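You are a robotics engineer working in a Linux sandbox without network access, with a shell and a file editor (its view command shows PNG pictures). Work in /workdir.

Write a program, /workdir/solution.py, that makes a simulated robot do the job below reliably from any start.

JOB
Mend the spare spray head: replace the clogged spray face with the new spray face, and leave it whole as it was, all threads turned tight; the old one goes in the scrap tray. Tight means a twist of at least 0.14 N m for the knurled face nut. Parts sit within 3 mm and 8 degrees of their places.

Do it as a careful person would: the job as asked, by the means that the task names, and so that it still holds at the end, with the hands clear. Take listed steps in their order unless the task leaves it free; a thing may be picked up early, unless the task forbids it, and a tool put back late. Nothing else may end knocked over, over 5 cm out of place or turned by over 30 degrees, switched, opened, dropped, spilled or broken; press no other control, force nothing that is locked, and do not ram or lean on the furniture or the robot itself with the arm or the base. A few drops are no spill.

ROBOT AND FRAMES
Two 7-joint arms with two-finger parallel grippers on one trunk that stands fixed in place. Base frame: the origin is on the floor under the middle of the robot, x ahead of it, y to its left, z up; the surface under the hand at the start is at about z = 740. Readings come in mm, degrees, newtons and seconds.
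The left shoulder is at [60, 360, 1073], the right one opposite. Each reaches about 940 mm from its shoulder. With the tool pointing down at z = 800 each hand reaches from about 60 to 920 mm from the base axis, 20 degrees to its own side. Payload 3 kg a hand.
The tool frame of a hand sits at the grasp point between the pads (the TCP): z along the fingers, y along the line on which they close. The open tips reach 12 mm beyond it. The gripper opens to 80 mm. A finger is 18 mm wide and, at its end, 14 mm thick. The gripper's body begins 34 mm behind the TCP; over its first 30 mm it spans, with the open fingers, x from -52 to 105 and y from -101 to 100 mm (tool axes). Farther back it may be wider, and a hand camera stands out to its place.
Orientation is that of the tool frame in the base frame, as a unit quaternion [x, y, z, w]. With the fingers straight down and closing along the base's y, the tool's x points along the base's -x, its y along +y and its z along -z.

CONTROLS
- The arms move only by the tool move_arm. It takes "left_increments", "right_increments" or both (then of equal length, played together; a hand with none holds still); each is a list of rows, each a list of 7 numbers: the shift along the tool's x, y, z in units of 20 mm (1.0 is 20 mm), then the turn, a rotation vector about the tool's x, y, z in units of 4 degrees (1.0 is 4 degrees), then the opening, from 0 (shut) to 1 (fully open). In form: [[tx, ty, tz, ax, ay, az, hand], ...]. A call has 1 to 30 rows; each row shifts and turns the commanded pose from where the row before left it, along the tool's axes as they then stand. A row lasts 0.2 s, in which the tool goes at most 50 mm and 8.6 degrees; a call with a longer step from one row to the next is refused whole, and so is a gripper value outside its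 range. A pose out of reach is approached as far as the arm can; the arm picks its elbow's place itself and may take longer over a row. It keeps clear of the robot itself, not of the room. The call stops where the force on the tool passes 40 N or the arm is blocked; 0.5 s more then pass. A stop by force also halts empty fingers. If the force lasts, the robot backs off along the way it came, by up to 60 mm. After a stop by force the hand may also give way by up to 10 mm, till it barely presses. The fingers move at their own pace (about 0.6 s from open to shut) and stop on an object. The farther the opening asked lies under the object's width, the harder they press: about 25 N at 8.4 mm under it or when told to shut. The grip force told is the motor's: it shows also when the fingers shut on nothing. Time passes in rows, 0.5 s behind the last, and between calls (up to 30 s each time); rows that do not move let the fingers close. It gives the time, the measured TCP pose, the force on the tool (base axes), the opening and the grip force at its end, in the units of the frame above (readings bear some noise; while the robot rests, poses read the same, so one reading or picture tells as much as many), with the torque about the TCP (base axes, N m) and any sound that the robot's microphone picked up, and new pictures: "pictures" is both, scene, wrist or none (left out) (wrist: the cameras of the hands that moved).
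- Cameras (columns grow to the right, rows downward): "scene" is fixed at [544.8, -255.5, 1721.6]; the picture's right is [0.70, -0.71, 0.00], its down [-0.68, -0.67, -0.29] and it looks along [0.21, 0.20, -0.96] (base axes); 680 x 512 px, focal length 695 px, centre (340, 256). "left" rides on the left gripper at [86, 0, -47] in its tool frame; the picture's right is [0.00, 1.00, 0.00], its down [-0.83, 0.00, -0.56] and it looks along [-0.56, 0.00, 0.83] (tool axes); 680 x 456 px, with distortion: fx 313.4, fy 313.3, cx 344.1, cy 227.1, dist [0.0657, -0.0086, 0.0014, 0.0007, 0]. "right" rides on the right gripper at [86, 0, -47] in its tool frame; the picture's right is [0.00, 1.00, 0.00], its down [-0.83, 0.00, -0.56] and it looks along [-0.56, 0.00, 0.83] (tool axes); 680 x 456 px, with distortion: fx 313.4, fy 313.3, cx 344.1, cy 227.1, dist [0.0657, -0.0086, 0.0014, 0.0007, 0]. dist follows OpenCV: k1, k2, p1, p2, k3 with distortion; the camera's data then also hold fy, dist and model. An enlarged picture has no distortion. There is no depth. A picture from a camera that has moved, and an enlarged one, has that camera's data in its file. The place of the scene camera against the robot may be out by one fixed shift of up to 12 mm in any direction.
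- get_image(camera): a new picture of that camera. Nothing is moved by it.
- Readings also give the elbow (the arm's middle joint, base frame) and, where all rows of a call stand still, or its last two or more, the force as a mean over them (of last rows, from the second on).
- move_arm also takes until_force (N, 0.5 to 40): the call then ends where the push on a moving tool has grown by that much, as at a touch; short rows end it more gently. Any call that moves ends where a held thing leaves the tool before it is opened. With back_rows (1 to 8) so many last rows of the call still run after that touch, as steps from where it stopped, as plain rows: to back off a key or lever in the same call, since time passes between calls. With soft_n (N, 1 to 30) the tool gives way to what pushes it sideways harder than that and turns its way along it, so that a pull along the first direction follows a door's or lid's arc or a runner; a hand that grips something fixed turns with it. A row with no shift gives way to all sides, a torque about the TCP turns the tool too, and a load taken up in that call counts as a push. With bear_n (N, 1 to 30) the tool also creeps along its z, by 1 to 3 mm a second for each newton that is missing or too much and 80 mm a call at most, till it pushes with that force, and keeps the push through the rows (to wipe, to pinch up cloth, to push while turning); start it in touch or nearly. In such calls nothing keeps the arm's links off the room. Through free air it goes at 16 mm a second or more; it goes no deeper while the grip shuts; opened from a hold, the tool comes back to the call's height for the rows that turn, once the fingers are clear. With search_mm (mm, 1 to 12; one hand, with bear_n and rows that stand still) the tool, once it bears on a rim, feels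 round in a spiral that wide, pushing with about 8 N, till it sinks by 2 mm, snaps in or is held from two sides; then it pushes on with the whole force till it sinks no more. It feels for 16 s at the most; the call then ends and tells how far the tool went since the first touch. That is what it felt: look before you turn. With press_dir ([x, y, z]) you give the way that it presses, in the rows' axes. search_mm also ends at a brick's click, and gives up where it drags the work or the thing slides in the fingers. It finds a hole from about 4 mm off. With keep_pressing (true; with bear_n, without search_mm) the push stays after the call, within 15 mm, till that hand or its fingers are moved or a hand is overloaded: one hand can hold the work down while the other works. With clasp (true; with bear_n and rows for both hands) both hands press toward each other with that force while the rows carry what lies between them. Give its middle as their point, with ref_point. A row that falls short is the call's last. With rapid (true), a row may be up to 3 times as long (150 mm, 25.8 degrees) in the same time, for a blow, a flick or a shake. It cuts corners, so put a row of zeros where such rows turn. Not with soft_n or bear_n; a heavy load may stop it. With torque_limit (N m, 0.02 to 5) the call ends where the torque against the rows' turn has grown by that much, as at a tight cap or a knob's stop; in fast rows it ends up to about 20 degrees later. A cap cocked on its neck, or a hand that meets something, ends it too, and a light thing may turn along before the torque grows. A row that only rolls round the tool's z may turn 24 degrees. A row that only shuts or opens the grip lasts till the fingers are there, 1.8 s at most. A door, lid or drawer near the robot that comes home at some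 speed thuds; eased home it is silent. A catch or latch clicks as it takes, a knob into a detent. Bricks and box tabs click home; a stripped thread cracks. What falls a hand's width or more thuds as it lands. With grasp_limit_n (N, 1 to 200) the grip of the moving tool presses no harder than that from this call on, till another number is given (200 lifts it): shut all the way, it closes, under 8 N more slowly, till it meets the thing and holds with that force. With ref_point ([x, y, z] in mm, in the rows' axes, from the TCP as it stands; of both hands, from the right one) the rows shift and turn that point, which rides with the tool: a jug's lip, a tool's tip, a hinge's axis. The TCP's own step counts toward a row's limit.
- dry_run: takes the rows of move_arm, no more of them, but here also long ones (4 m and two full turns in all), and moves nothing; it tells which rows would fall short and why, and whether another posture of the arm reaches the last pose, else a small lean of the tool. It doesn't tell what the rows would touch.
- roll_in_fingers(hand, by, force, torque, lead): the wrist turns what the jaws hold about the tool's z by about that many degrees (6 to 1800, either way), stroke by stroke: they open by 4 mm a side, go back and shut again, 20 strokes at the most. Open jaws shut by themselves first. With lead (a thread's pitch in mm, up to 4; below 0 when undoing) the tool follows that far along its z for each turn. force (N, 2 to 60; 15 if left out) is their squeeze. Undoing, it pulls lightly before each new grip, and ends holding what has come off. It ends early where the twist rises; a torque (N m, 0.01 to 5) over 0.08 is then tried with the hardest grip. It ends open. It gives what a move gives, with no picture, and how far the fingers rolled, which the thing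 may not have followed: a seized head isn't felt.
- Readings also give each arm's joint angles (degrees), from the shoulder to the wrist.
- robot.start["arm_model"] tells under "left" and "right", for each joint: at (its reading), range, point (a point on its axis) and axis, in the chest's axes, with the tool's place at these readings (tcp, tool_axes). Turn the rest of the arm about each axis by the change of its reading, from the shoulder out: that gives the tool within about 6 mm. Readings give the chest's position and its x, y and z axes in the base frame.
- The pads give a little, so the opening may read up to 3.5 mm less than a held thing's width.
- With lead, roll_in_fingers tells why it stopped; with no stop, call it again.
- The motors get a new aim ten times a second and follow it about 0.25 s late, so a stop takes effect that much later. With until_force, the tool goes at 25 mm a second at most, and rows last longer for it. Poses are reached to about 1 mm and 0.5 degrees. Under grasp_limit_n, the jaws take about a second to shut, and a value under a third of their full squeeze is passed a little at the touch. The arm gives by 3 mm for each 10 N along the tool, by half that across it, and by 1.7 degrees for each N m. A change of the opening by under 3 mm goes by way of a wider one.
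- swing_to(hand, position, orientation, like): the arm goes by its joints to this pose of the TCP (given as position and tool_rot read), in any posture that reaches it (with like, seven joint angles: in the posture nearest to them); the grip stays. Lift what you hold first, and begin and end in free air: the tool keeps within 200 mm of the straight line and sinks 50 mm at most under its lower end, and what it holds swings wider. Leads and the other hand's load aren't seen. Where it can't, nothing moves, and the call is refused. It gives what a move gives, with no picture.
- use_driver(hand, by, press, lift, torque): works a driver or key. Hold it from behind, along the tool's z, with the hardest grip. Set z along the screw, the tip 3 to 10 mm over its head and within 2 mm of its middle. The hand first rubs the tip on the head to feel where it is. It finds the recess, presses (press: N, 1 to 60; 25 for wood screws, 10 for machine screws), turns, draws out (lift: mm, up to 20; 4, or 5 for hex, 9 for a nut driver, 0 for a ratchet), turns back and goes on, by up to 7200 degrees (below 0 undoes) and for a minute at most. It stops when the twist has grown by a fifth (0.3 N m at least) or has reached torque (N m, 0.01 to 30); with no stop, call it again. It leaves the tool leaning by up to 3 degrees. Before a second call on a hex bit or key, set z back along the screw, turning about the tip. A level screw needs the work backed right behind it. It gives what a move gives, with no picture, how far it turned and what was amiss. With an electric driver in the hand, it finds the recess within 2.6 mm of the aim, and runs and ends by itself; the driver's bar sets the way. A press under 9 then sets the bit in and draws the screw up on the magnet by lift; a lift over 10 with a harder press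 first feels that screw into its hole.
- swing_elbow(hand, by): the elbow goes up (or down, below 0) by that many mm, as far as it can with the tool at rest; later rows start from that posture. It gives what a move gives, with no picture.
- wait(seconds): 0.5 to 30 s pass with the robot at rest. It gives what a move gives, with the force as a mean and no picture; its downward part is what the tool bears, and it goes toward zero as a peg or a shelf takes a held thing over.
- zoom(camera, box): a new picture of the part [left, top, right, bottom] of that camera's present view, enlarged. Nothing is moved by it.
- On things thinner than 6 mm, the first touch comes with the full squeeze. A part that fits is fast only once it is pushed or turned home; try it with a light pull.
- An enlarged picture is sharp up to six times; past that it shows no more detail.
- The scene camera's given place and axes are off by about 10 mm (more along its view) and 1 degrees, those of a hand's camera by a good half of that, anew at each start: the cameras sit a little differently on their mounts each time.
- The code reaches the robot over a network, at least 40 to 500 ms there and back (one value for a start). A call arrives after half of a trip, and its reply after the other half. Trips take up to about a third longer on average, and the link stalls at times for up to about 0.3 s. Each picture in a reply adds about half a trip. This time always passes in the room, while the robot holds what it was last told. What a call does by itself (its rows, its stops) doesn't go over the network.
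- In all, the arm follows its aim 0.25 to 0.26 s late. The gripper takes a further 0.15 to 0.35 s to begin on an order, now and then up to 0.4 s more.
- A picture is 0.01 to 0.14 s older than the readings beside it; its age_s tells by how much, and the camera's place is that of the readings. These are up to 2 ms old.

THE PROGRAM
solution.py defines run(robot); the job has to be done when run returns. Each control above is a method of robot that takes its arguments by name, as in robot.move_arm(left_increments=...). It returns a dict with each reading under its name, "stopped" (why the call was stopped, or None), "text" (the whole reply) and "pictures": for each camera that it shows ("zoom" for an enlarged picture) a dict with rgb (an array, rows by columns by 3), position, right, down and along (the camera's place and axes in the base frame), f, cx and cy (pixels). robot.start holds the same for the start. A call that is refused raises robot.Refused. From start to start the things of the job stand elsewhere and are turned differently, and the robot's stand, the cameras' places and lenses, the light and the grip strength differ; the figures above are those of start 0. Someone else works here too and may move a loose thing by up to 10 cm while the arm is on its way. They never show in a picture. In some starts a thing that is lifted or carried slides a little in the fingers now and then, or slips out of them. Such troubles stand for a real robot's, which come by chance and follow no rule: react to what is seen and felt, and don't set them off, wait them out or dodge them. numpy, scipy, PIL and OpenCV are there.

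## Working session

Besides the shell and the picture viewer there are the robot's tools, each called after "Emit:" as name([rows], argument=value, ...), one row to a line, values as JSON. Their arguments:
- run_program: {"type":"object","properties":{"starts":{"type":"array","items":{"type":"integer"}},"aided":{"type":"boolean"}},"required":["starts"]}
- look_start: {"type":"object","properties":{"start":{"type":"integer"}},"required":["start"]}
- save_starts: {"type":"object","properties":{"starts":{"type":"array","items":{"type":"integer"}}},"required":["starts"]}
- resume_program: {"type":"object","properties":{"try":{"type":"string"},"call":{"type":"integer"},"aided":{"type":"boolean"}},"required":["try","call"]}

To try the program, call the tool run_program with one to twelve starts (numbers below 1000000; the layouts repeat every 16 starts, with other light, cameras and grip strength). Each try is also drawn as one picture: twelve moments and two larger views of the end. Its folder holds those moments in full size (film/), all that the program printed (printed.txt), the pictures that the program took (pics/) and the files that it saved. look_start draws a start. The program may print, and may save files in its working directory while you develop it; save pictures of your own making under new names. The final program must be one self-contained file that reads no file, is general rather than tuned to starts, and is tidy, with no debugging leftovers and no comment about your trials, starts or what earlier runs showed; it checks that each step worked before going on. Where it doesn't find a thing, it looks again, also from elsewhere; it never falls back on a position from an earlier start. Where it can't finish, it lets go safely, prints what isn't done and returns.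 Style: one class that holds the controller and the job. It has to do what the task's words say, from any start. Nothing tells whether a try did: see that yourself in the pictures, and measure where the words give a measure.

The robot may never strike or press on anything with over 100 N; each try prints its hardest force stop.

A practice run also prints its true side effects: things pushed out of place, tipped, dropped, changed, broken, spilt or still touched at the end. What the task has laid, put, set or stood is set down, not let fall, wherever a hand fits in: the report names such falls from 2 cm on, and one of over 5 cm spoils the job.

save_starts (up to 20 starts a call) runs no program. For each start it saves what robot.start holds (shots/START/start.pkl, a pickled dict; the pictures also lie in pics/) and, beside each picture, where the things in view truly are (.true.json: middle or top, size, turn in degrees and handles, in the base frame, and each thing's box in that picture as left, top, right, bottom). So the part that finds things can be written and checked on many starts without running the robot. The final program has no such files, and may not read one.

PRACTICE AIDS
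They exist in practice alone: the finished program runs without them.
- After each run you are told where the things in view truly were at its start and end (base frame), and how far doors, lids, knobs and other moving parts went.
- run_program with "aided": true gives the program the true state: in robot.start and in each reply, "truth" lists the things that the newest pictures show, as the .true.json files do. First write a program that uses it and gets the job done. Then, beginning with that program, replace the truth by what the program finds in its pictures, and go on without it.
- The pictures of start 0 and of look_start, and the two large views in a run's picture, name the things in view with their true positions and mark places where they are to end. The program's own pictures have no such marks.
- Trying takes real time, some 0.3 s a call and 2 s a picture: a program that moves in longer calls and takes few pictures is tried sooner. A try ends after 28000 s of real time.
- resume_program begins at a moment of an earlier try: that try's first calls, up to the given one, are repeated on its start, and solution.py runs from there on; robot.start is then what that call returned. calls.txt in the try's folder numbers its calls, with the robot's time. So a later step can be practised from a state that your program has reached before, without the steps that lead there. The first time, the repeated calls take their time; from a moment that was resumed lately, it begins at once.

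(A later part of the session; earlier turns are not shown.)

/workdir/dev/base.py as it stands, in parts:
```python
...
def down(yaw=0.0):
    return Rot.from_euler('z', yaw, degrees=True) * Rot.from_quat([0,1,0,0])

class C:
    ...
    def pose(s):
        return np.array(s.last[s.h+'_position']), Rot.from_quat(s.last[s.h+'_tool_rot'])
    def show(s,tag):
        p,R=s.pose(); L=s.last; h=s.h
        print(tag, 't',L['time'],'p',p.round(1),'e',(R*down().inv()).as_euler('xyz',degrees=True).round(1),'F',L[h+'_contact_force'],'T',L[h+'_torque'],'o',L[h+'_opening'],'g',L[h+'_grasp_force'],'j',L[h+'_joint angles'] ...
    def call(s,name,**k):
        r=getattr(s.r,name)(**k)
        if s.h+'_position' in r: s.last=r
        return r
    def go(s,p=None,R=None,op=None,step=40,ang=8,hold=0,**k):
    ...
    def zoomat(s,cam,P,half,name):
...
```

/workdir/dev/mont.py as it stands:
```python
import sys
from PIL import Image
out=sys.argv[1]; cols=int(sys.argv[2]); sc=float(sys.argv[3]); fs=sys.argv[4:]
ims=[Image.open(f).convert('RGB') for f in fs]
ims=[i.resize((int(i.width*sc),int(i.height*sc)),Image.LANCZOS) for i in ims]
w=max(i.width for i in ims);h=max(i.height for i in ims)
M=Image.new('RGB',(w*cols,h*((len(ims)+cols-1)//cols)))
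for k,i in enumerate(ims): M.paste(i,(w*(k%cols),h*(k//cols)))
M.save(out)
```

View /tmp/a.png

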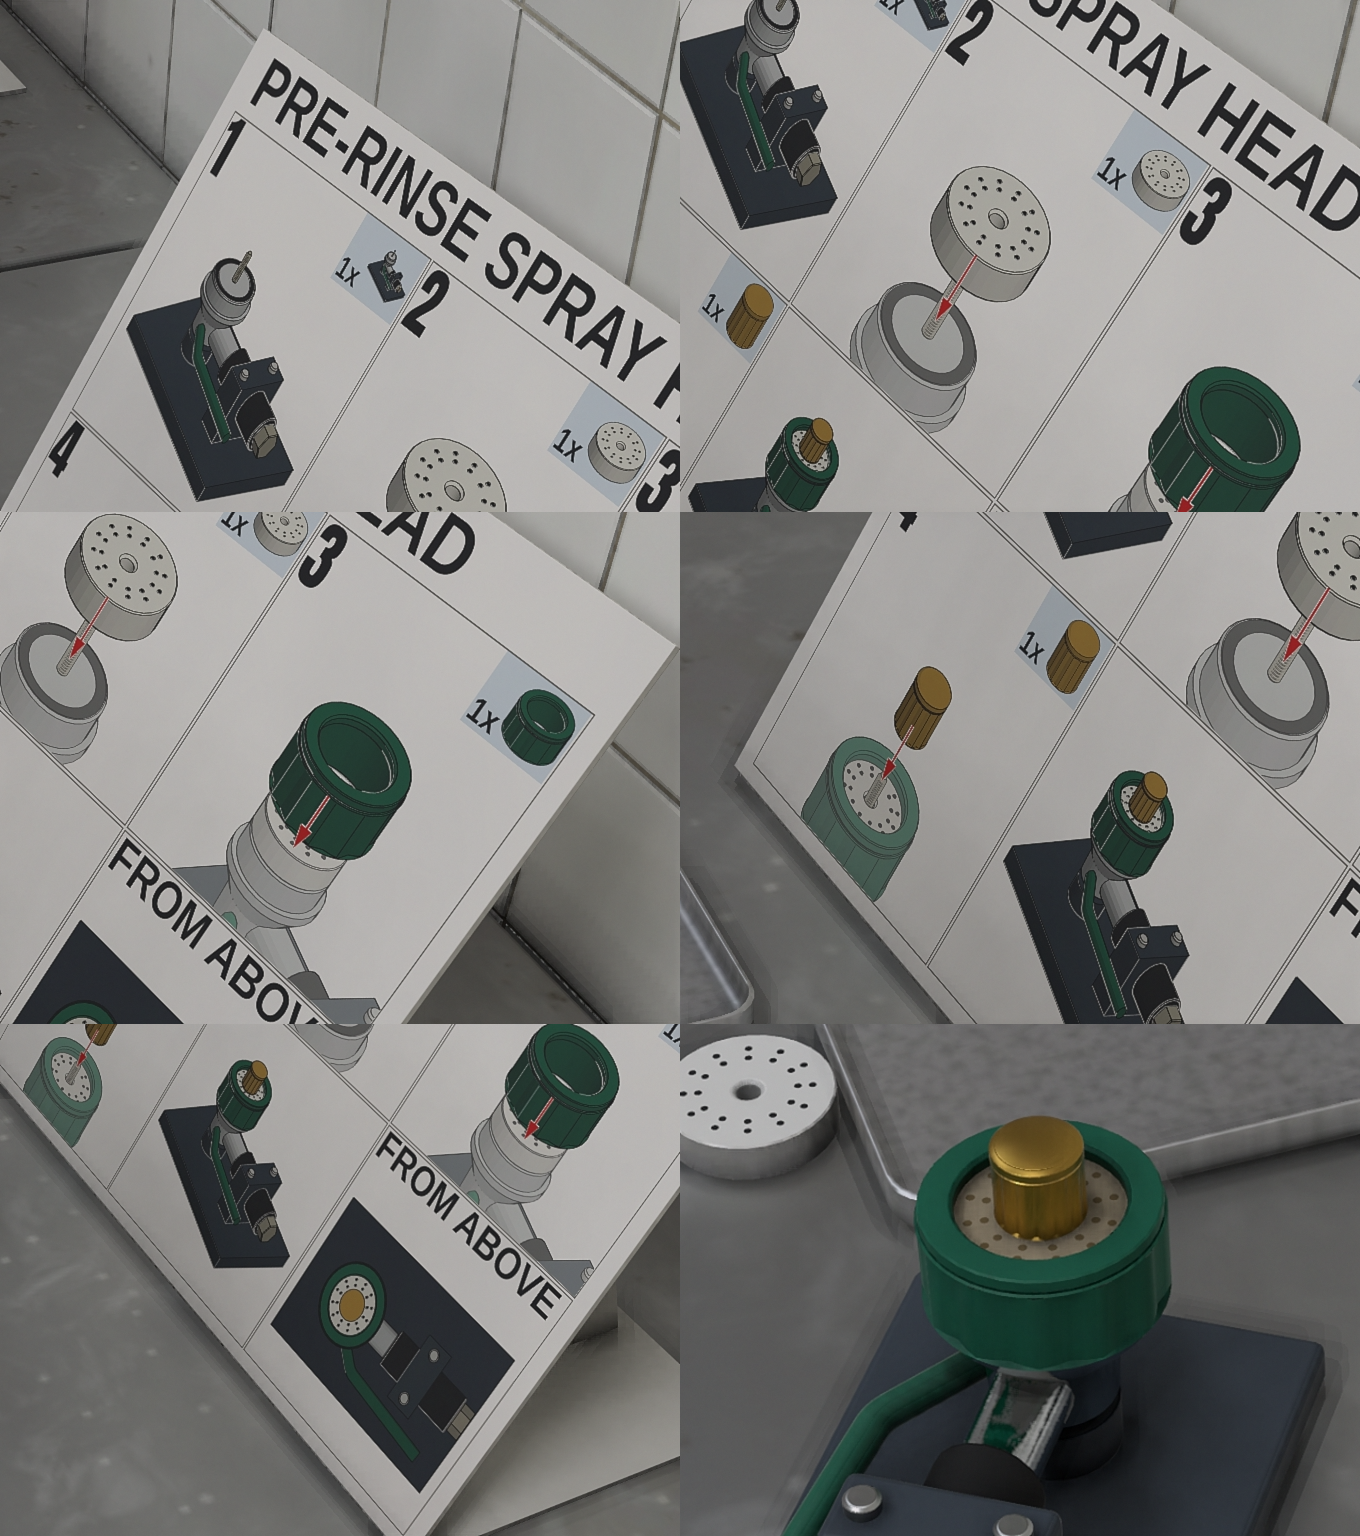

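View /tmp/b.png

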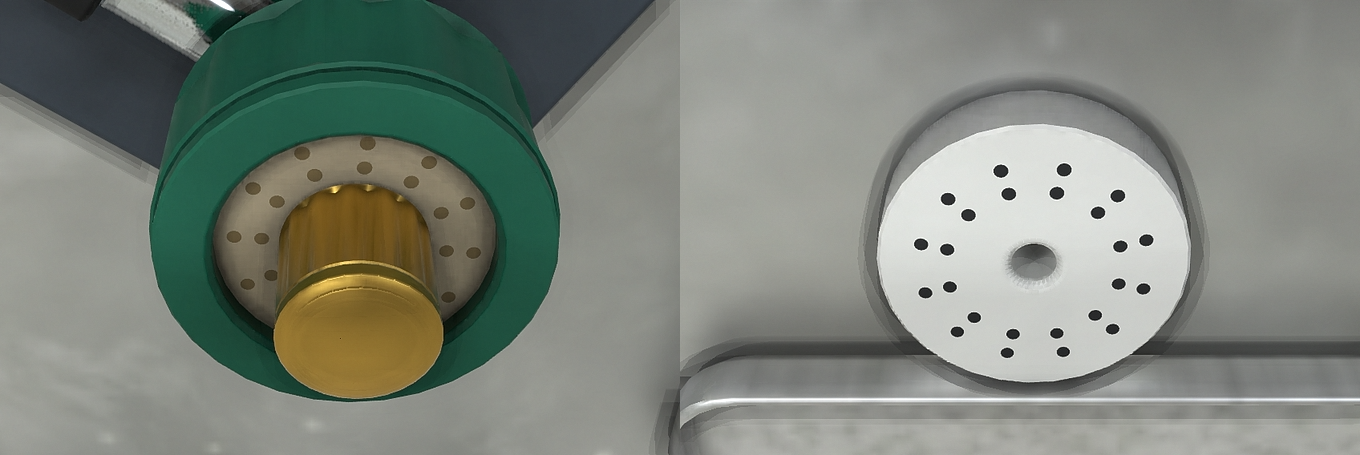

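```bash
cd /workdir; cat >> dev/base.py <<'EOF'
    def to(s,p=None,R=None,op=None,**k):
        s.go(p,R,op,**k)
        for i in range(2):
            p1,R1=s.pose()
            if p is not None and np.linalg.norm(p1-p)>0.4 and not s.last['stopped']:
                s.go(p,R,None,hold=1); s.show('   corr')
    def truth(s,*names):
        r=s.r.get_image(camera='scene')
        T={t['name']:t for t in r.get('truth',[])}
        for n,t in T.items():
            if any(k in n for k in names): print('   TRUE',n,t.get('centre'),t['yaw'],t.get('tilt'))
        return T
def extra(r):
    keys=('time','left_','right_','chest')
    print('   >>',' | '.join(l for l in r['text'].split('\n') if not l.startswith(keys)))
EOF
cat dev/base.py > solution.py; cat >> solution.py <<'EOF'

def run(robot):
    c=C(robot)
    H=np.array([655,52,0.])
    Z=lambda z:H+[0,0,z]
    c.to(Z(900),down(0),op=45); c.show('above')
    c.to(Z(848.5),down(0),step=15); c.show('at nut')
    c.zoomat('left',Z(840),70,'n0')
    r=c.go(op=0,hold=2,grasp_limit_n=15); c.show('grip'); extra(r)
    c.zoomat('left',Z(840),70,'n1')
    for i in range(4):
        r=c.call('roll_in_fingers',hand='left',by=-720,force=25,lead=-1.0); c.show('roll'); extra(r); print([k for k in r if not k.startswith(('left_','right_'))])
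        c.truth('nut','valve')
        c.zoomat('left',Z(840),70,f'r{i}')
        if c.last['left_grasp_force']>3: break
EOF
```

```text
(no output)
```

Emit:
run_program(starts=[6], aided=true)

```text
start 6: the program ran to its end; ended at 231 s after 27 calls; force stops 0; side effects: sh nut is still touched; picture: runs/003_start6/film.png
truly, at the start (base frame, mm): spare spray valve middle [654.0, 12.0, 791.0], turned -92.0 degrees; new spray face middle [776.0, 39.0, 746.0], turned 25.0 degrees; bumper ring middle [655.0, 52.0, 820.0], turned -92.0 degrees; knurled face nut middle [655.0, 52.0, 840.0], turned -92.0 degrees; clogged spray face middle [655.0, 52.0, 824.0], turned -92.0 degrees; scrap top [743.0, -183.0, 744.0], turned -97.0 degrees; scrap tray middle [743.0, -183.0, 756.0], turned -97.0 degrees; spare parts pan middle [705.0, 250.0, 747.0], turned -90.0 degrees
truly, at the end (base frame, mm): spare spray valve middle [654.0, 12.0, 791.0], turned -92.0 degrees; new spray face middle [776.0, 39.0, 746.0], turned 25.0 degrees; bumper ring middle [655.0, 52.0, 820.0], turned -92.0 degrees; knurled face nut middle [654.0, 52.0, 852.0], turned -2.0 degrees; clogged spray face middle [655.0, 52.0, 824.0], turned -92.0 degrees; scrap top [743.0, -183.0, 744.0], turned -97.0 degrees; spare parts pan middle [705.0, 250.0, 747.0], turned -90.0 degrees; scrap tray middle [743.0, -183.0, 756.0], turned -97.0 degrees; spray head leaflet middle [972.0, 60.0, 873.0], turned -102.0 degrees
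3] stop None
   corr t 6.8 p [654.9  53.2 848.6] e [0. 0. 0.] F [0.9, 0.9, 0.5] T [-0.01, 0.0, 0.0] o 44.9 g 0.2 j [19.7, 37.4, 8.4, 99.1, -7.4, 44.1, 31.7] stop None
   corr t 7.8 p [655.5  52.1 847.8] e [0. 0. 0.] F [0.9, 0.3, -0.2] T [0.03, 0.01, -0.01] o 44.9 g 0.1 j [19.8, 37.6, 8.4, 98.9, -7.4, 44.1, 31.8] stop None
at nut t 7.8 p [655.5  52.1 847.8] e [0. 0. 0.] F [0.9, 0.3, -0.2] T [0.03, 0.01, -0.01] o 44.9 g 0.1 j [19.8, 37.6, 8.4, 98.9, -7.4, 44.1, 31.8] stop None
grip t 11.2 p [655.5  51.6 847.7] e [0. 0. 0.] F [-1.4, 0.4, 1.7] T [-0.06, 0.02, 0.0] o 21.7 g 15.4 j [19.8, 37.6, 8.4, 98.8, -7.4, 44.1, 31.8] stop None
   >> left joints allow a turn about the tool's z of: [270.0, -120.0]
roll t 72.8 p [655.2  51.7 849.9] e [-0.2 -0.5  0.7] F [0.1, -0.7, 0.1] T [0.02, -0.01, 0.02] o 34.1 g 0.0 j [26.9, 36.8, 0.5, 99.5, -0.5, 43.2, 28.4] stop None
   >> fingers rolled: -720.0 | strokes: 6
['stopped', 'text', 'time', 'chest position', 'chest axes', 'fingers rolled', 'strokes', 'truth', 'pictures']
   TRUE spare spray valve [654.0, 12.0, 791.0] -92.0 0
   TRUE knurled face nut [655.0, 52.0, 842.0] -104.0 0
roll t 135.2 p [654.7  51.6 852.4] e [ 0.2 -0.8  1.7] F [0.2, 0.0, 0.7] T [0.01, 0.0, 0.0] o 34.1 g 0.1 j [28.3, 36.5, -0.9, 99.7, -0.1, 43.2, 29.4] stop None
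   >> fingers rolled: -720.0 | strokes: 6
['stopped', 'text', 'time', 'chest position', 'chest axes', 'fingers rolled', 'strokes', 'truth', 'pictures']
   TRUE spare spray valve [654.0, 12.0, 791.0] -92.0 0
   TRUE knurled face nut [655.0, 52.0, 844.0] -103.0 0
roll t 197.1 p [654.7  51.9 854.9] e [ 0.6 -1.2  1.9] F [0.2, -0.4, 0.2] T [-0.01, 0.03, 0.03] o 33.1 g 0.0 j [29.5, 36.2, -2.1, 99.8, 0.2, 43.4, 29.5] stop None
   >> fingers rolled: -720.0 | strokes: 6
['stopped', 'text', 'time', 'chest position', 'chest axes', 'fingers rolled', 'strokes', 'truth', 'pictures']
   TRUE spare spray valve [654.0, 12.0, 791.0] -92.0 0
   TRUE knurled face nut [655.0, 52.0, 846.0] -102.0 0
roll t 230.8 p [654.   51.1 859.4] e [ -0.5  -0.5 101.9] F [-0.2, 0.0, -1.0] T [0.01, -0.01, -0.01] o 21.4 g 22.2 j [51.8, 39.7, -27.6, 98.6, 22.7, 47.3, 116.0] stop it has come off its thread and is still held
   >> fingers rolled: -460.0 | strokes: 4 | stopped: it has come off its thread and is still held
['stopped', 'text', 'time', 'chest position', 'chest axes', 'fingers rolled', 'strokes', 'truth', 'pictures']
   TRUE spare spray valve [654.0, 12.0, 791.0] -92.0 0
   TRUE knurled face nut [654.0, 52.0, 851.0] -2.0 2
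```

```bash
cd /workdir/runs/003_start6; head -12 printed.txt; cat calls.txt; python3 ../../dev/mont.py /tmp/a.png 2 0.7 n0.png n1.png r2.png r3.png
```

```text
   corr t 3.3 p [654.7  51.3 899.7] e [0. 0. 0.] F [0.3, -0.1, -0.8] T [-0.01, 0.01, 0.03] o 44.9 g 0.1 j [19.3, 32.5, 9.2, 98.8, -6.5, 49.1, 31.4] stop None
   corr t 4.3 p [654.1  52.3 899.5] e [0. 0. 0.] F [0.2, -0.3, -0.3] T [0.01, 0.01, -0.05] o 44.9 g 0.1 j [19.3, 32.4, 9.2, 99.0, -6.5, 49.1, 31.3] stop None
above t 4.3 p [654.1  52.3 899.5] e [0. 0. 0.] F [0.2, -0.3, -0.3] T [0.01, 0.01, -0.05] o 44.9 g 0.1 j [19.3, 32.4, 9.2, 99.0, -6.5, 49.1, 31.3] stop None
   corr t 6.8 p [654.9  53.2 848.6] e [0. 0. 0.] F [0.9, 0.9, 0.5] T [-0.01, 0.0, 0.0] o 44.9 g 0.2 j [19.7, 37.4, 8.4, 99.1, -7.4, 44.1, 31.7] stop None
   corr t 7.8 p [655.5  52.1 847.8] e [0. 0. 0.] F [0.9, 0.3, -0.2] T [0.03, 0.01, -0.01] o 44.9 g 0.1 j [19.8, 37.6, 8.4, 98.9, -7.4, 44.1, 31.8] stop None
at nut t 7.8 p [655.5  52.1 847.8] e [0. 0. 0.] F [0.9, 0.3, -0.2] T [0.03, 0.01, -0.01] o 44.9 g 0.1 j [19.8, 37.6, 8.4, 98.9, -7.4, 44.1, 31.8] stop None
grip t 11.2 p [655.5  51.6 847.7] e [0. 0. 0.] F [-1.4, 0.4, 1.7] T [-0.06, 0.02, 0.0] o 21.7 g 15.4 j [19.8, 37.6, 8.4, 98.8, -7.4, 44.1, 31.8] stop None
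   >> left joints allow a turn about the tool's z of: [270.0, -120.0]
roll t 72.8 p [655.2  51.7 849.9] e [-0.2 -0.5  0.7] F [0.1, -0.7, 0.1] T [0.02, -0.01, 0.02] o 34.1 g 0.0 j [26.9, 36.8, 0.5, 99.5, -0.5, 43.2, 28.4] stop None
   >> fingers rolled: -720.0 | strokes: 6
['stopped', 'text', 'time', 'chest position', 'chest axes', 'fingers rolled', 'strokes', 'truth', 'pictures']
   TRUE spare spray valve [654.0, 12.0, 791.0] -92.0 0
1 2.3 s move_arm
2 3.3 s move_arm
3 4.3 s move_arm
4 5.8 s move_arm
5 6.8 s move_arm
6 7.8 s move_arm
7 8.0 s get_image
8 8.2 s zoom
9 11.2 s move_arm
10 11.3 s get_image
11 11.5 s zoom
12 72.8 s roll_in_fingers
13 72.9 s get_image
14 73.1 s get_image
15 73.3 s zoom
16 135.2 s roll_in_fingers
17 135.3 s get_image
18 135.5 s get_image
19 135.7 s zoom
20 197.1 s roll_in_fingers
21 197.2 s get_image
22 197.4 s get_image
23 197.7 s zoom
24 230.8 s roll_in_fingers
25 230.9 s get_image
26 231.2 s get_image
27 231.3 s zoom
```

View /tmp/a.png

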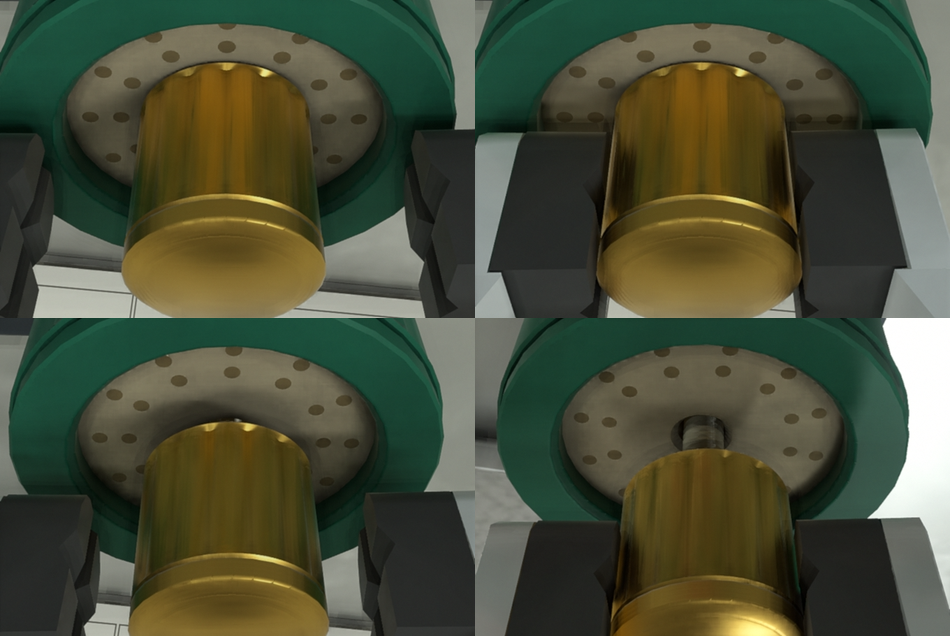

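```bash
cd /workdir; cat dev/base.py > solution.py; cat >> solution.py <<'EOF'

def run(robot):
    c=C(robot); c.open=0
    H=np.array([655,52,0.])
    Z=lambda z:H+[0,0,z]
    p,R=c.pose()
    c.go(p+[0,0,30],step=8); c.show('lift')
    c.go(Z(890),down(0)); c.show('turn')
    c.zoomat('left',Z(870),90,'a0')
    P=np.array([600,170,0.])
    c.go(P+[0,0,890]); c.go(P+[0,0,766]); c.show('low')
    c.zoomat('left',P+[0,0,760],90,'a1')
    r=c.go(P+[0,0,750],until_force=3,step=3); c.show('touch'); extra(r)
    c.go(op=45,hold=1); c.show('open'); c.truth('nut')
    c.go(P+[0,0,890],op=80); c.to(Z(890)); 
    c.zoomat('left',Z(835),70,'a2')
    c.to(Z(826),step=15); c.show('at ring')
    c.zoomat('left',Z(835),150,'a3')
    r=c.go(op=0,hold=2,grasp_limit_n=25); c.show('grip'); extra(r)
    for i in range(8):
        p,R=c.pose()
        r=c.go(p+[0,0,3],step=1,hold=2); c.show('pull'); extra(r); c.truth('ring','valve')
    p,R=c.pose()
    c.go(p+[0,0,50],step=10); c.show('up'); c.truth('ring','valve','clog')
    c.zoomat('left',Z(860),150,'a4')
EOF
```

```text
(no output)
```

Emit:
resume_program(try="003_start6", call=24, aided=true)

```text
start 6: the program ran to its end; ended at 324 s after 43 calls; force stops 0; side effects: sh bumper is still touched; picture: runs/004_start6/film.png
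truly, at the start (base frame, mm): spare spray valve middle [654.0, 12.0, 791.0], turned -92.0 degrees; new spray face middle [776.0, 39.0, 746.0], turned 25.0 degrees; bumper ring middle [655.0, 52.0, 820.0], turned -92.0 degrees; knurled face nut middle [655.0, 52.0, 840.0], turned -92.0 degrees; clogged spray face middle [655.0, 52.0, 824.0], turned -92.0 degrees; scrap top [743.0, -183.0, 744.0], turned -97.0 degrees; scrap tray middle [743.0, -183.0, 756.0], turned -97.0 degrees; spare parts pan middle [705.0, 250.0, 747.0], turned -90.0 degrees
truly, at the end (base frame, mm): spare spray valve middle [654.0, 12.0, 791.0], turned -92.0 degrees; new spray face middle [776.0, 39.0, 746.0], turned 25.0 degrees; bumper ring middle [656.0, 53.0, 893.0], turned -92.0 degrees; knurled face nut middle [655.0, 52.0, 846.0], turned 175.0 degrees; clogged spray face middle [655.0, 53.0, 824.0], turned -91.0 degrees; scrap top [743.0, -183.0, 744.0], turned -97.0 degrees; spare parts pan middle [705.0, 250.0, 747.0], turned -90.0 degrees; scrap tray middle [743.0, -183.0, 756.0], turned -97.0 degrees; spray head leaflet middle [972.0, 60.0, 873.0], turned -102.0 degrees
 left joints allow a turn about the tool's z of: [260.0, -120.0]
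   TRUE spare spray valve [654.0, 12.0, 791.0] -92.0 0
   TRUE bumper ring [655.0, 52.0, 825.0] -92.0 0
pull t 312.1 p [655.2  52.2 833.8] e [0.1 0.2 0.1] F [-3.2, -1.2, -1.7] T [-0.05, 0.04, -0.01] o 59.1 g 22.3 j [26.7, 38.8, 0.7, 98.6, -0.5, 42.9, 27.7] stop None
   >> left joints allow a turn about the tool's z of: [260.0, -120.0]
   TRUE spare spray valve [654.0, 12.0, 791.0] -92.0 0
   TRUE bumper ring [655.0, 52.0, 828.0] -92.0 0
pull t 313.9 p [656.   52.6 837.5] e [0.1 0.2 0.1] F [0.8, -0.5, -0.1] T [0.02, -0.05, 0.02] o 59.1 g 22.7 j [26.7, 38.4, 0.7, 98.6, -0.6, 43.2, 27.7] stop None
   >> left joints allow a turn about the tool's z of: [260.0, -120.0]
   TRUE spare spray valve [654.0, 12.0, 791.0] -92.0 0
   TRUE bumper ring [656.0, 53.0, 832.0] -92.0 0
pull t 315.8 p [655.3  53.3 840.6] e [0.1 0.2 0.1] F [-0.8, 0.0, -0.1] T [0.0, 0.03, -0.02] o 59.1 g 22.3 j [26.7, 37.9, 0.7, 98.9, -0.6, 43.4, 27.7] stop None
   >> left joints allow a turn about the tool's z of: [260.0, -120.0]
   TRUE spare spray valve [654.0, 12.0, 791.0] -92.0 0
   TRUE bumper ring [655.0, 53.0, 835.0] -92.0 0
pull t 317.6 p [655.   53.4 842.8] e [0.1 0.2 0.1] F [-0.5, -0.3, 0.0] T [0.02, -0.03, 0.02] o 59.1 g 22.8 j [26.7, 37.7, 0.7, 98.9, -0.6, 43.6, 27.7] stop None
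   >> left joints allow a turn about the tool's z of: [260.0, -120.0]
   TRUE spare spray valve [654.0, 12.0, 791.0] -92.0 0
   TRUE bumper ring [655.0, 53.0, 837.0] -92.0 0
pull t 319.4 p [655.3  52.6 846.3] e [0.1 0.2 0.1] F [-0.8, -0.1, -0.6] T [0.01, 0.03, -0.03] o 59.1 g 22.8 j [26.7, 37.4, 0.7, 98.7, -0.6, 44.0, 27.7] stop None
   >> left joints allow a turn about the tool's z of: [260.0, -120.0]
   TRUE spare spray valve [654.0, 12.0, 791.0] -92.0 0
   TRUE bumper ring [656.0, 53.0, 841.0] -92.0 0
pull t 321.2 p [655.5  52.6 849.4] e [0.1 0.2 0.1] F [-0.7, -0.4, -1.0] T [0.04, 0.02, 0.0] o 59.1 g 22.2 j [26.7, 37.1, 0.7, 98.8, -0.6, 44.3, 27.7] stop None
   >> left joints allow a turn about the tool's z of: [260.0, -120.0]
   TRUE spare spray valve [654.0, 12.0, 791.0] -92.0 0
   TRUE bumper ring [656.0, 53.0, 844.0] -92.0 0
up t 323.1 p [655.4  52.9 899.2] e [0.1 0.2 0.1] F [0.2, -0.6, -1.3] T [-0.01, 0.02, -0.01] o 59.1 g 22.6 j [26.6, 32.3, 0.8, 98.7, -0.5, 49.3, 27.7] stop None
   TRUE spare spray valve [654.0, 12.0, 791.0] -92.0 0
   TRUE bumper ring [655.0, 53.0, 893.0] -92.0 0
   TRUE clogged spray face [655.0, 53.0, 824.0] -91.0 0
```

```bash
cd /workdir/runs/004_start6; head -24 printed.txt | cut -c1-250; cat calls.txt | sed -n 20,50p; python3 ../../dev/mont.py /tmp/a.png 3 0.66 a?.png
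```

```text
lift t 281.2 p [655.   51.2 884. ] e [  -0.2    1.5 -179.2] F [-0.4, 0.3, 0.4] T [-0.02, 0.01, -0.02] o 14.4 g 0.0 j [1.1, 37.6, 30.3, 99.1, -25.3, 48.9, -136.3] stop None
turn t 286.5 p [654.6  50.7 891.6] e [0.  0.2 0.3] F [-0.3, 0.0, -0.5] T [0.02, 0.02, -0.03] o 0.0 g 16.1 j [27.6, 33.1, -0.1, 98.7, 0.2, 48.5, 27.7] stop None
low t 290.1 p [601.3 170.1 765.3] e [0.1 0.2 0.1] F [0.9, 0.2, -0.3] T [0.03, -0.01, 0.03] o 0.0 g 16.5 j [20.5, 34.8, -1.1, 120.0, 1.4, 25.4, 18.5] stop None
touch t 292.9 p [601.5 170.  752.4] e [0.  0.2 0.1] F [0.7, -0.4, -0.1] T [-0.01, 0.01, -0.03] o 0.0 g 16.5 j [20.4, 36.7, -1.0, 119.3, 1.5, 24.2, 18.4] stop stopped in row 6 (left hand): the force on the tool changed by as much as was asked; the com
   >> left joints allow a turn about the tool's z of: [270.0, -140.0] | stopped in row 6 (left hand): the force on the tool changed by as much as was asked; the commanded pose now lies on the row's line, as far along as the tool got
open t 294.5 p [601.6 170.1 752.5] e [0.  0.2 0.1] F [-0.4, -0.9, -0.7] T [-0.01, 0.04, 0.0] o 45.3 g 0.0 j [20.4, 36.7, -1.0, 119.3, 1.5, 24.2, 18.4] stop None
   TRUE knurled face nut [655.0, 52.0, 846.0] 175.0 0
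   corr t 298.6 p [654.8  50.9 890. ] e [0.1 0.2 0.1] F [0.8, 0.6, -1.1] T [-0.01, 0.02, -0.02] o 80.0 g 0.0 j [26.9, 33.2, 0.7, 98.6, -0.4, 48.3, 27.9] stop None
   corr t 299.6 p [654.5  51.8 890.1] e [0.  0.2 0.2] F [-0.4, 0.2, -1.1] T [0.0, -0.02, -0.01] o 80.0 g 0.1 j [26.8, 33.1, 0.7, 98.9, -0.4, 48.2, 27.8] stop None
   corr t 302.9 p [655.1  51.5 825.8] e [0.  0.2 0.2] F [-0.2, 0.1, 0.7] T [0.0, 0.01, 0.04] o 80.0 g 0.1 j [26.8, 39.6, 0.7, 98.5, -0.6, 42.1, 27.9] stop None
   corr t 303.9 p [654.8  52.5 825.9] e [0.  0.2 0.2] F [0.7, 0.4, 0.7] T [0.0, -0.01, 0.01] o 80.0 g 0.1 j [26.7, 39.5, 0.7, 98.7, -0.6, 42.0, 27.8] stop None
at ring t 303.9 p [654.8  52.5 825.9] e [0.  0.2 0.2] F [0.7, 0.4, 0.7] T [0.0, -0.01, 0.01] o 80.0 g 0.1 j [26.7, 39.5, 0.7, 98.7, -0.6, 42.0, 27.8] stop None
grip t 306.8 p [654.8  52.5 825.8] e [0.  0.2 0.1] F [-1.9, -1.7, -0.5] T [-0.03, -0.01, 0.01] o 59.1 g 22.1 j [26.7, 39.5, 0.7, 98.7, -0.5, 42.0, 27.7] stop None
   >> left joints allow a turn about the tool's z of: [270.0, -120.0] | heard: pop
pull t 308.4 p [654.8  52.4 827.9] e [0.1 0.3 0.1] F [-2.1, -2.4, -2.2] T [0.02, 0.02, 0.01] o 59.1 g 22.5 j [26.7, 39.4, 0.7, 98.6, -0.6, 42.3, 27.7] stop None
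   >> left joints allow a turn about the tool's z of: [260.0, -120.0]
   TRUE spare spray valve [654.0, 12.0, 791.0] -92.0 0
   TRUE bumper ring [655.0, 52.0, 822.0] -92.0 0
pull t 310.2 p [655.1  52.3 830.5] e [0.1 0.3 0.1] F [-2.7, -1.9, -1.3] T [0.0, 0.04, -0.01] o 59.1 g 22.2 j [26.7, 39.1, 0.7, 98.6, -0.5, 42.6, 27.7] stop None
   >> left joints allow a turn about the tool's z of: [260.0, -120.0]
   TRUE spare spray valve [654.0, 12.0, 791.0] -92.0 0
   TRUE bumper ring [655.0, 52.0, 825.0] -92.0 0
pull t 312.1 p [655.2  52.2 833.8] e [0.1 0.2 0.1] F [-3.2, -1.2, -1.7] T [-0.05, 0.04, -0.01] o 59.1 g 22.3 j [26.7, 38.8, 0.7, 98.6, -0.5, 42.9, 27.7] stop None
   >> left joints allow a turn about the tool's z of: [260.0, -120.0]
20 203.7 s roll_in_fingers
21 203.8 s get_image
22 204.0 s get_image
23 204.2 s zoom
24 279.8 s roll_in_fingers
25 281.2 s move_arm
26 286.5 s move_arm
27 286.6 s get_image
28 286.8 s zoom
29 288.6 s move_arm
30 290.1 s move_arm
31 290.3 s get_image
32 290.5 s zoom
33 292.9 s move_arm
34 294.5 s move_arm
35 294.6 s get_image
36 296.1 s move_arm
37 297.6 s move_arm
38 298.6 s move_arm
39 299.6 s move_arm
40 299.7 s get_image
41 299.9 s zoom
42 301.9 s move_arm
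43 302.9 s move_arm
44 303.9 s move_arm
45 304.0 s get_image
46 304.2 s zoom
47 306.8 s move_arm
48 308.4 s move_arm
49 308.5 s get_image
50 310.2 s move_arm
```

View /tmp/a.png

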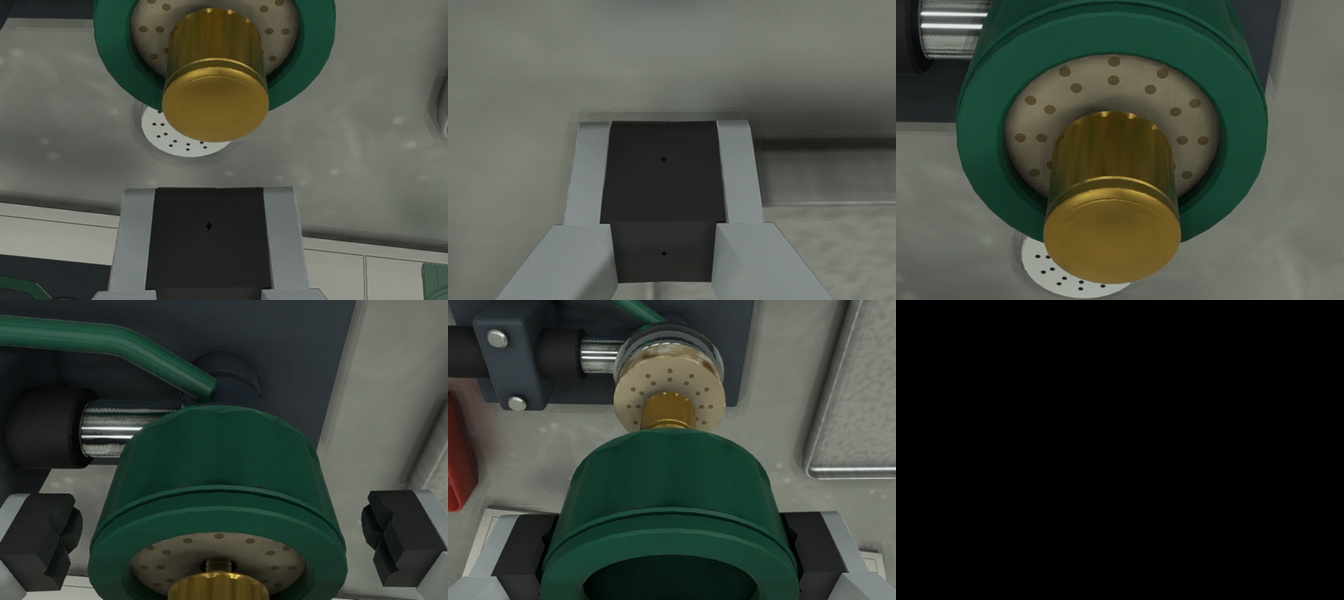

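```bash
cd /workdir; cat dev/base.py > solution.py; cat >> solution.py <<'EOF'

def run(robot):
    import time
    print(robot.start['text'])
    print([t for t in robot.start.get('truth',[]) if 'nut' in t['name']])
    c=C(robot); c.open=0.5
    p,R=c.pose()
    t0=time.time()
    c.go(p+[0,0,60],step=10); c.go([655,52,920],down(0)); c.show('up')
    def raw(rows):
        c.call('move_arm',left_increments=[[float(x) for x in r]+[0.5] for r in rows],pictures='none'); c.show(str(rows[0])+'x%d'%len(rows))
    for i in range(3): raw([[0]*6]*2)
    for i in range(6): raw([[0.025,0,0,0,0,0]])
    for i in range(6): raw([[0,0.025,0,0,0,0]])
    for i in range(4): raw([[0,0,0.25,0,0,0]]*4); raw([[0,0,-0.25,0,0,0]]*4)
    raw([[0,0,0,0,0,6]]*8);raw([[0,0,0,0,0,-6]]*12);raw([[0,0,0,0,0,6]]*4)
    print('real',time.time()-t0)
    r=robot.dry_run(left_increments=[[-10,0,0,0,0,0,1],[-2,0,0,0,0,0,1]]); print(r)
EOF
```

```text
(no output)
```

Emit:
resume_program(try="003_start6", call=24, aided=true)

```text
start 6: the program ran to its end; ended at 318 s after 29 calls; force stops 0; side effects: none; picture: runs/005_start6/film.png
truly, at the start (base frame, mm): spare spray valve middle [654.0, 12.0, 791.0], turned -92.0 degrees; new spray face middle [776.0, 39.0, 746.0], turned 25.0 degrees; bumper ring middle [655.0, 52.0, 820.0], turned -92.0 degrees; knurled face nut middle [655.0, 52.0, 840.0], turned -92.0 degrees; clogged spray face middle [655.0, 52.0, 824.0], turned -92.0 degrees; scrap top [743.0, -183.0, 744.0], turned -97.0 degrees; scrap tray middle [743.0, -183.0, 756.0], turned -97.0 degrees; spare parts pan middle [705.0, 250.0, 747.0], turned -90.0 degrees
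truly, at the end (base frame, mm): spare spray valve middle [654.0, 12.0, 791.0], turned -92.0 degrees; new spray face middle [776.0, 39.0, 746.0], turned 25.0 degrees; bumper ring middle [655.0, 52.0, 820.0], turned -92.0 degrees; knurled face nut middle [655.0, 52.0, 846.0], turned 175.0 degrees; clogged spray face middle [655.0, 52.0, 824.0], turned -92.0 degrees; scrap top [743.0, -183.0, 744.0], turned -97.0 degrees; spare parts pan middle [705.0, 250.0, 747.0], turned -90.0 degrees; scrap tray middle [743.0, -183.0, 756.0], turned -97.0 degrees; spray head leaflet middle [972.0, 60.0, 873.0], turned -102.0 degrees
 -0.1 -0.3] F [0.6, -0.2, 0.0] T [0.02, 0.02, -0.04] o 40.4 g 0.1 j [25.3, 31.3, 2.3, 100.0, -1.4, 48.6, 27.9] stop None
[0, 0, -0.25, 0, 0, 0]x4 t 311.5 p [652.6  55.3 921.6] e [-0.3 -0.1 -0.2] F [0.5, -0.8, 0.2] T [0.0, -0.03, 0.0] o 40.4 g 0.0 j [25.1, 29.6, 2.4, 99.6, -1.3, 50.6, 27.7] stop None
[0, 0, 0, 0, 0, 6]x8 t 313.7 p [651.9  53.  922.1] e [-1.000e-01  1.000e-01  1.674e+02] F [-0.1, 0.2, -0.4] T [0.01, -0.03, 0.03] o 40.4 g 0.0 j [-2.9, 35.1, 35.3, 98.5, -24.3, 54.1, -150.6] stop None
[0, 0, 0, 0, 0, -6]x12 t 316.7 p [651.8  54.8 921.9] e [ 0.   0.2 96.3] F [0.7, 0.4, -0.5] T [0.01, 0.02, 0.01] o 40.4 g 0.0 j [38.7, 30.2, -13.1, 99.5, 8.7, 51.1, 118.2] stop None
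[0, 0, 0, 0, 0, 6]x4 t 318.2 p [650.8  53.7 922. ] e [ 0.1 -0.1 -0.6] F [-0.4, -0.4, -0.4] T [0.0, -0.01, 0.0] o 40.4 g 0.0 j [24.5, 29.6, 3.3, 99.6, -2.2, 50.8, 28.2] stop None
real 37.33637738227844
{'stopped': None, 'text': 'left hand would fall short: row 1, 2 (row 1: the arm is stretched; short by 46.0 mm and 0.0 degrees; no clear posture reaches the last pose from here)', 'left hand would fall short': 'row 1, 2 (row 1: the arm is stretched; short by 46.0 mm and 0.0 degrees; no clear posture reaches the last pose from here)', 'truth': [{'name': 'spare spray valve', 'centre': [654.0, 12.0, 791.0], 'size': [180.0, 110.0, 102.0], 'yaw': -92.0, 'tilt': 0, 'foot_top_z': [740.0, 842.0]}, {'name': 'new spray face', 'centre': [776.0, 39.0, 746.0], 'size': [48.0, 48.0, 12.0], 'yaw': 25.0, 'tilt': 0, 'foot_top_z': [740.0, 752.0]}, {'name': 'bumper ring', 'centre': [655.0, 52.0, 820.0], 'size': [60.0, 60.0, 28.0], 'yaw': -92.0, 'tilt': 0, 'foot_top_z': [806.0, 834.0]}, {'name': 'knurled face nut', 'centre': [655.0, 52.0, 846.0], 'size': [22.0, 22.0, 21.0], 'yaw': 175.0, 'tilt': 0, 'foot_top_z': [836.0, 857.0]}, {'name': 'clogged spray face', 'centre': [655.0, 52.0, 824.0], 'size': [48.0, 48.0, 12.0], 'yaw': -92.0, 'tilt': 0, 'foot_top_z': [818.0, 830.0]}, {'name': 'scrap', 'top': [743.0, -183.0, 744.0], 'size': [134.0, 104.0], 'yaw': -97.0}, {'name': 'spare parts pan', 'centre': [705.0, 250.0, 747.0], 'size': [170.0, 170.0, 14.0], 'yaw': -90.0, 'tilt': 0, 'foot_top_z': [740.0, 754.0]}, {'name': 'scrap tray', 'centre': [743.0, -183.0, 756.0], 'size': [140.0, 110.0, 32.0], 'yaw': -97.0, 'tilt': 0, 'foot_top_z': [740.0, 772.0]}, {'name': 'spray head leaflet', 'centre': [972.0, 60.0, 873.0], 'size': [420.0, 193.0, 265.0], 'yaw': -102.0, 'tilt': 0, 'foot_top_z': [740.0, 1005.0]}],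 'pictures': {}}
```

```bash
cd /workdir; cut -c1-200 runs/005*/printed.txt | grep -v '^right'
```

```text
time: 279.8
left_position: [655.0, 51.6, 854.9]
left_tool_rot: [1.0, 0.01, 0.011, -0.003]
left_contact_force: [0.2, -0.3, -0.5]
left_mean force: [-0.53, 0.52, 0.32]
left_torque: [0.0, 0.0, 0.0]
left_opening: 33.6
left_grasp_force: 0.1
left_joint angles: [2.1, 40.4, 28.9, 98.9, -26.8, 46.5, -135.2]
left_elbow: [317.1, 313.1, 1266.5]
chest position: [-0.0, 0.1, 1073.1]
chest axes: [[1.0, 0.0, 0.0], [0.0, 1.0, 0.0], [0.0, 0.0, 1.0]]
fingers rolled: -720.0
strokes: 8
[{'name': 'knurled face nut', 'centre': [655.0, 52.0, 846.0], 'size': [22.0, 22.0, 21.0], 'yaw': 175.0, 'tilt': 0, 'foot_top_z': [836.0, 857.0]}]
up t 286.9 p [654.6  51.6 922. ] e [-0.3 -0.1  0. ] F [0.1, 1.0, 0.0] T [-0.03, 0.0, -0.03] o 40.4 g 0.1 j [25.5, 30.2, 2.2, 98.6, -1.2, 51.1, 28.1] stop None
[0, 0, 0, 0, 0, 0]x2 t 287.9 p [654.7  51.6 922. ] e [-0.2 -0.1 -0.2] F [-0.4, 0.6, -0.4] T [0.01, -0.03, 0.01] o 40.4 g 0.1 j [25.4, 30.2, 2.2, 98.5, -1.2, 51.1, 27.9] stop None
[0, 0, 0, 0, 0, 0]x2 t 288.9 p [654.7  51.6 922. ] e [-0.2 -0.1 -0.2] F [-0.7, -0.5, -0.2] T [-0.01, 0.02, 0.0] o 40.4 g 0.1 j [25.4, 30.2, 2.2, 98.5, -1.2, 51.1, 27.9] stop None
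[0, 0, 0, 0, 0, 0]x2 t 290.0 p [654.7  51.6 922. ] e [-0.2 -0.1 -0.2] F [-0.4, 0.1, 0.7] T [0.01, 0.01, -0.01] o 40.4 g 0.1 j [25.4, 30.2, 2.2, 98.5, -1.2, 51.1, 27.9] stop None
[0.025, 0, 0, 0, 0, 0]x1 t 290.8 p [654.5  51.5 920.8] e [-0.2 -0.  -0.2] F [0.3, -0.7, 0.1] T [0.04, 0.01, -0.01] o 40.4 g 0.0 j [25.4, 30.3, 2.2, 98.6, -1.2, 51.0, 27.9] stop None
[0.025, 0, 0, 0, 0, 0]x1 t 291.7 p [654.6  51.5 921. ] e [-0.2 -0.1 -0.2] F [0.3, 0.1, -0.2] T [0.04, 0.0, 0.0] o 40.4 g 0.0 j [25.4, 30.3, 2.2, 98.6, -1.2, 51.0, 27.9] stop None
[0.025, 0, 0, 0, 0, 0]x1 t 292.5 p [653.4  51.9 921.1] e [-0.2 -0.1 -0.2] F [-0.2, -0.4, 0.1] T [0.0, 0.01, -0.01] o 40.4 g 0.0 j [25.4, 30.0, 2.2, 99.0, -1.2, 50.8, 27.9] stop None
[0.025, 0, 0, 0, 0, 0]x1 t 293.3 p [652.5  51.8 920.9] e [-0.2 -0.  -0.2] F [-0.6, 1.5, -0.6] T [0.02, -0.04, 0.01] o 40.4 g 0.0 j [25.5, 30.0, 2.3, 99.1, -1.2, 50.8, 28.0] stop None
[0.025, 0, 0, 0, 0, 0]x1 t 294.2 p [652.3  51.6 921.1] e [-0.2 -0.1 -0.2] F [1.0, -0.2, -0.7] T [-0.03, -0.03, 0.02] o 40.4 g 0.0 j [25.5, 30.0, 2.3, 99.1, -1.2, 50.8, 28.0] stop None
[0.025, 0, 0, 0, 0, 0]x1 t 295.0 p [652.3  51.6 921.1] e [-0.2 -0.1 -0.2] F [-0.7, 0.5, 0.7] T [0.02, -0.01, 0.0] o 40.4 g 0.0 j [25.5, 30.0, 2.3, 99.1, -1.2, 50.8, 28.0] stop None
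[0, 0.025, 0, 0, 0, 0]x1 t 295.9 p [652.2  52.3 921.1] e [-0.2 -0.1 -0.2] F [0.7, 0.6, -1.2] T [0.02, -0.03, -0.01] o 40.4 g 0.1 j [25.4, 29.8, 2.3, 99.3, -1.2, 50.7, 27.9] stop None
[0, 0.025, 0, 0, 0, 0]x1 t 296.7 p [652.1  52.3 921. ] e [-0.2 -0.1 -0.2] F [-0.8, 0.8, 0.6] T [-0.01, -0.03, -0.01] o 40.4 g 0.1 j [25.4, 29.8, 2.3, 99.3, -1.2, 50.7, 27.9] stop None
[0, 0.025, 0, 0, 0, 0]x1 t 297.5 p [652.1  52.2 921. ] e [-0.2 -0.1 -0.2] F [0.6, -0.1, -0.3] T [-0.03, 0.0, -0.01] o 40.4 g 0.0 j [25.4, 29.8, 2.3, 99.3, -1.2, 50.7, 27.9] stop None
[0, 0.025, 0, 0, 0, 0]x1 t 298.3 p [651.6  53.3 921.1] e [-0.2 -0.1 -0.2] F [-0.2, -0.4, 0.1] T [-0.02, 0.0, 0.03] o 40.4 g 0.1 j [25.4, 29.7, 2.2, 99.6, -1.2, 50.6, 27.9] stop None
[0, 0.025, 0, 0, 0, 0]x1 t 299.2 p [651.6  53.2 921. ] e [-0.2 -0.1 -0.2] F [-0.2, 0.0, 0.1] T [-0.01, 0.0, -0.04] o 40.4 g 0.1 j [25.4, 29.7, 2.2, 99.5, -1.2, 50.6, 27.9] stop None
[0, 0.025, 0, 0, 0, 0]x1 t 300.0 p [652.   54.6 922.1] e [-0.2 -0.1 -0.2] F [-0.1, -1.0, 0.1] T [0.0, 0.02, -0.01] o 40.4 g 0.0 j [25.3, 29.6, 2.2, 99.6, -1.2, 50.7, 27.7] stop None
[0, 0, 0.25, 0, 0, 0]x4 t 301.4 p [651.8  54.6 902.1] e [-0.2 -0.1 -0.2] F [0.1, 0.7, 0.3] T [0.01, -0.01, 0.03] o 40.4 g 0.0 j [25.3, 31.3, 2.2, 100.0, -1.3, 48.6, 27.8] stop None
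[0, 0, -0.25, 0, 0, 0]x4 t 302.9 p [651.7  54.7 922.1] e [-0.2 -0.1 -0.2] F [0.1, -0.2, -0.3] T [0.02, 0.01, 0.02] o 40.4 g 0.0 j [25.2, 29.5, 2.3, 99.6, -1.2, 50.7, 27.7] stop None
[0, 0, 0.25, 0, 0, 0]x4 t 304.3 p [651.5  55.3 901.6] e [-0.2 -0.1 -0.2] F [0.5, -0.6, 0.6] T [0.0, -0.01, 0.01] o 40.4 g 0.1 j [25.2, 31.2, 2.2, 100.2, -1.3, 48.4, 27.8] stop None
[0, 0, -0.25, 0, 0, 0]x4 t 305.8 p [651.   54.3 920.9] e [-0.2 -0.1 -0.2] F [-0.8, -0.9, -0.9] T [0.01, 0.03, -0.02] o 40.4 g 0.0 j [25.3, 29.6, 2.3, 99.8, -1.2, 50.5, 27.8] stop None
[0, 0, 0.25, 0, 0, 0]x4 t 307.2 p [651.2  54.  901.8] e [-0.2 -0.1 -0.2] F [-0.2, 0.6, -0.2] T [0.0, 0.02, 0.0] o 40.4 g 0.0 j [25.3, 31.2, 2.3, 100.2, -1.3, 48.5, 27.9] stop None
[0, 0, -0.25, 0, 0, 0]x4 t 308.6 p [652.3  54.7 922.1] e [-0.3 -0.1 -0.2] F [0.2, 0.7, -0.5] T [-0.02, 0.06, 0.02] o 40.4 g 0.1 j [25.2, 29.6, 2.3, 99.6, -1.2, 50.7, 27.7] stop None
[0, 0, 0.25, 0, 0, 0]x4 t 310.0 p [651.4  53.4 901.9] e [-0.2 -0.1 -0.3] F [0.6, -0.2, 0.0] T [0.02, 0.02, -0.04] o 40.4 g 0.1 j [25.3, 31.3, 2.3, 100.0, -1.4, 48.6, 27.9] stop None
[0, 0, -0.25, 0, 0, 0]x4 t 311.5 p [652.6  55.3 921.6] e [-0.3 -0.1 -0.2] F [0.5, -0.8, 0.2] T [0.0, -0.03, 0.0] o 40.4 g 0.0 j [25.1, 29.6, 2.4, 99.6, -1.3, 50.6, 27.7] stop None
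[0, 0, 0, 0, 0, 6]x8 t 313.7 p [651.9  53.  922.1] e [-1.000e-01  1.000e-01  1.674e+02] F [-0.1, 0.2, -0.4] T [0.01, -0.03, 0.03] o 40.4 g 0.0 j [-2.9, 35.1, 35.3, 98.5, -24.3, 54.1, -150.6] stop None
[0, 0, 0, 0, 0, -6]x12 t 316.7 p [651.8  54.8 921.9] e [ 0.   0.2 96.3] F [0.7, 0.4, -0.5] T [0.01, 0.02, 0.01] o 40.4 g 0.0 j [38.7, 30.2, -13.1, 99.5, 8.7, 51.1, 118.2] stop None
[0, 0, 0, 0, 0, 6]x4 t 318.2 p [650.8  53.7 922. ] e [ 0.1 -0.1 -0.6] F [-0.4, -0.4, -0.4] T [0.0, -0.01, 0.0] o 40.4 g 0.0 j [24.5, 29.6, 3.3, 99.6, -2.2, 50.8, 28.2] stop None
real 37.33637738227844
{'stopped': None, 'text': 'left hand would fall short: row 1, 2 (row 1: the arm is stretched; short by 46.0 mm and 0.0 degrees; no clear posture reaches the last pose from here)', 'left hand would fal
```

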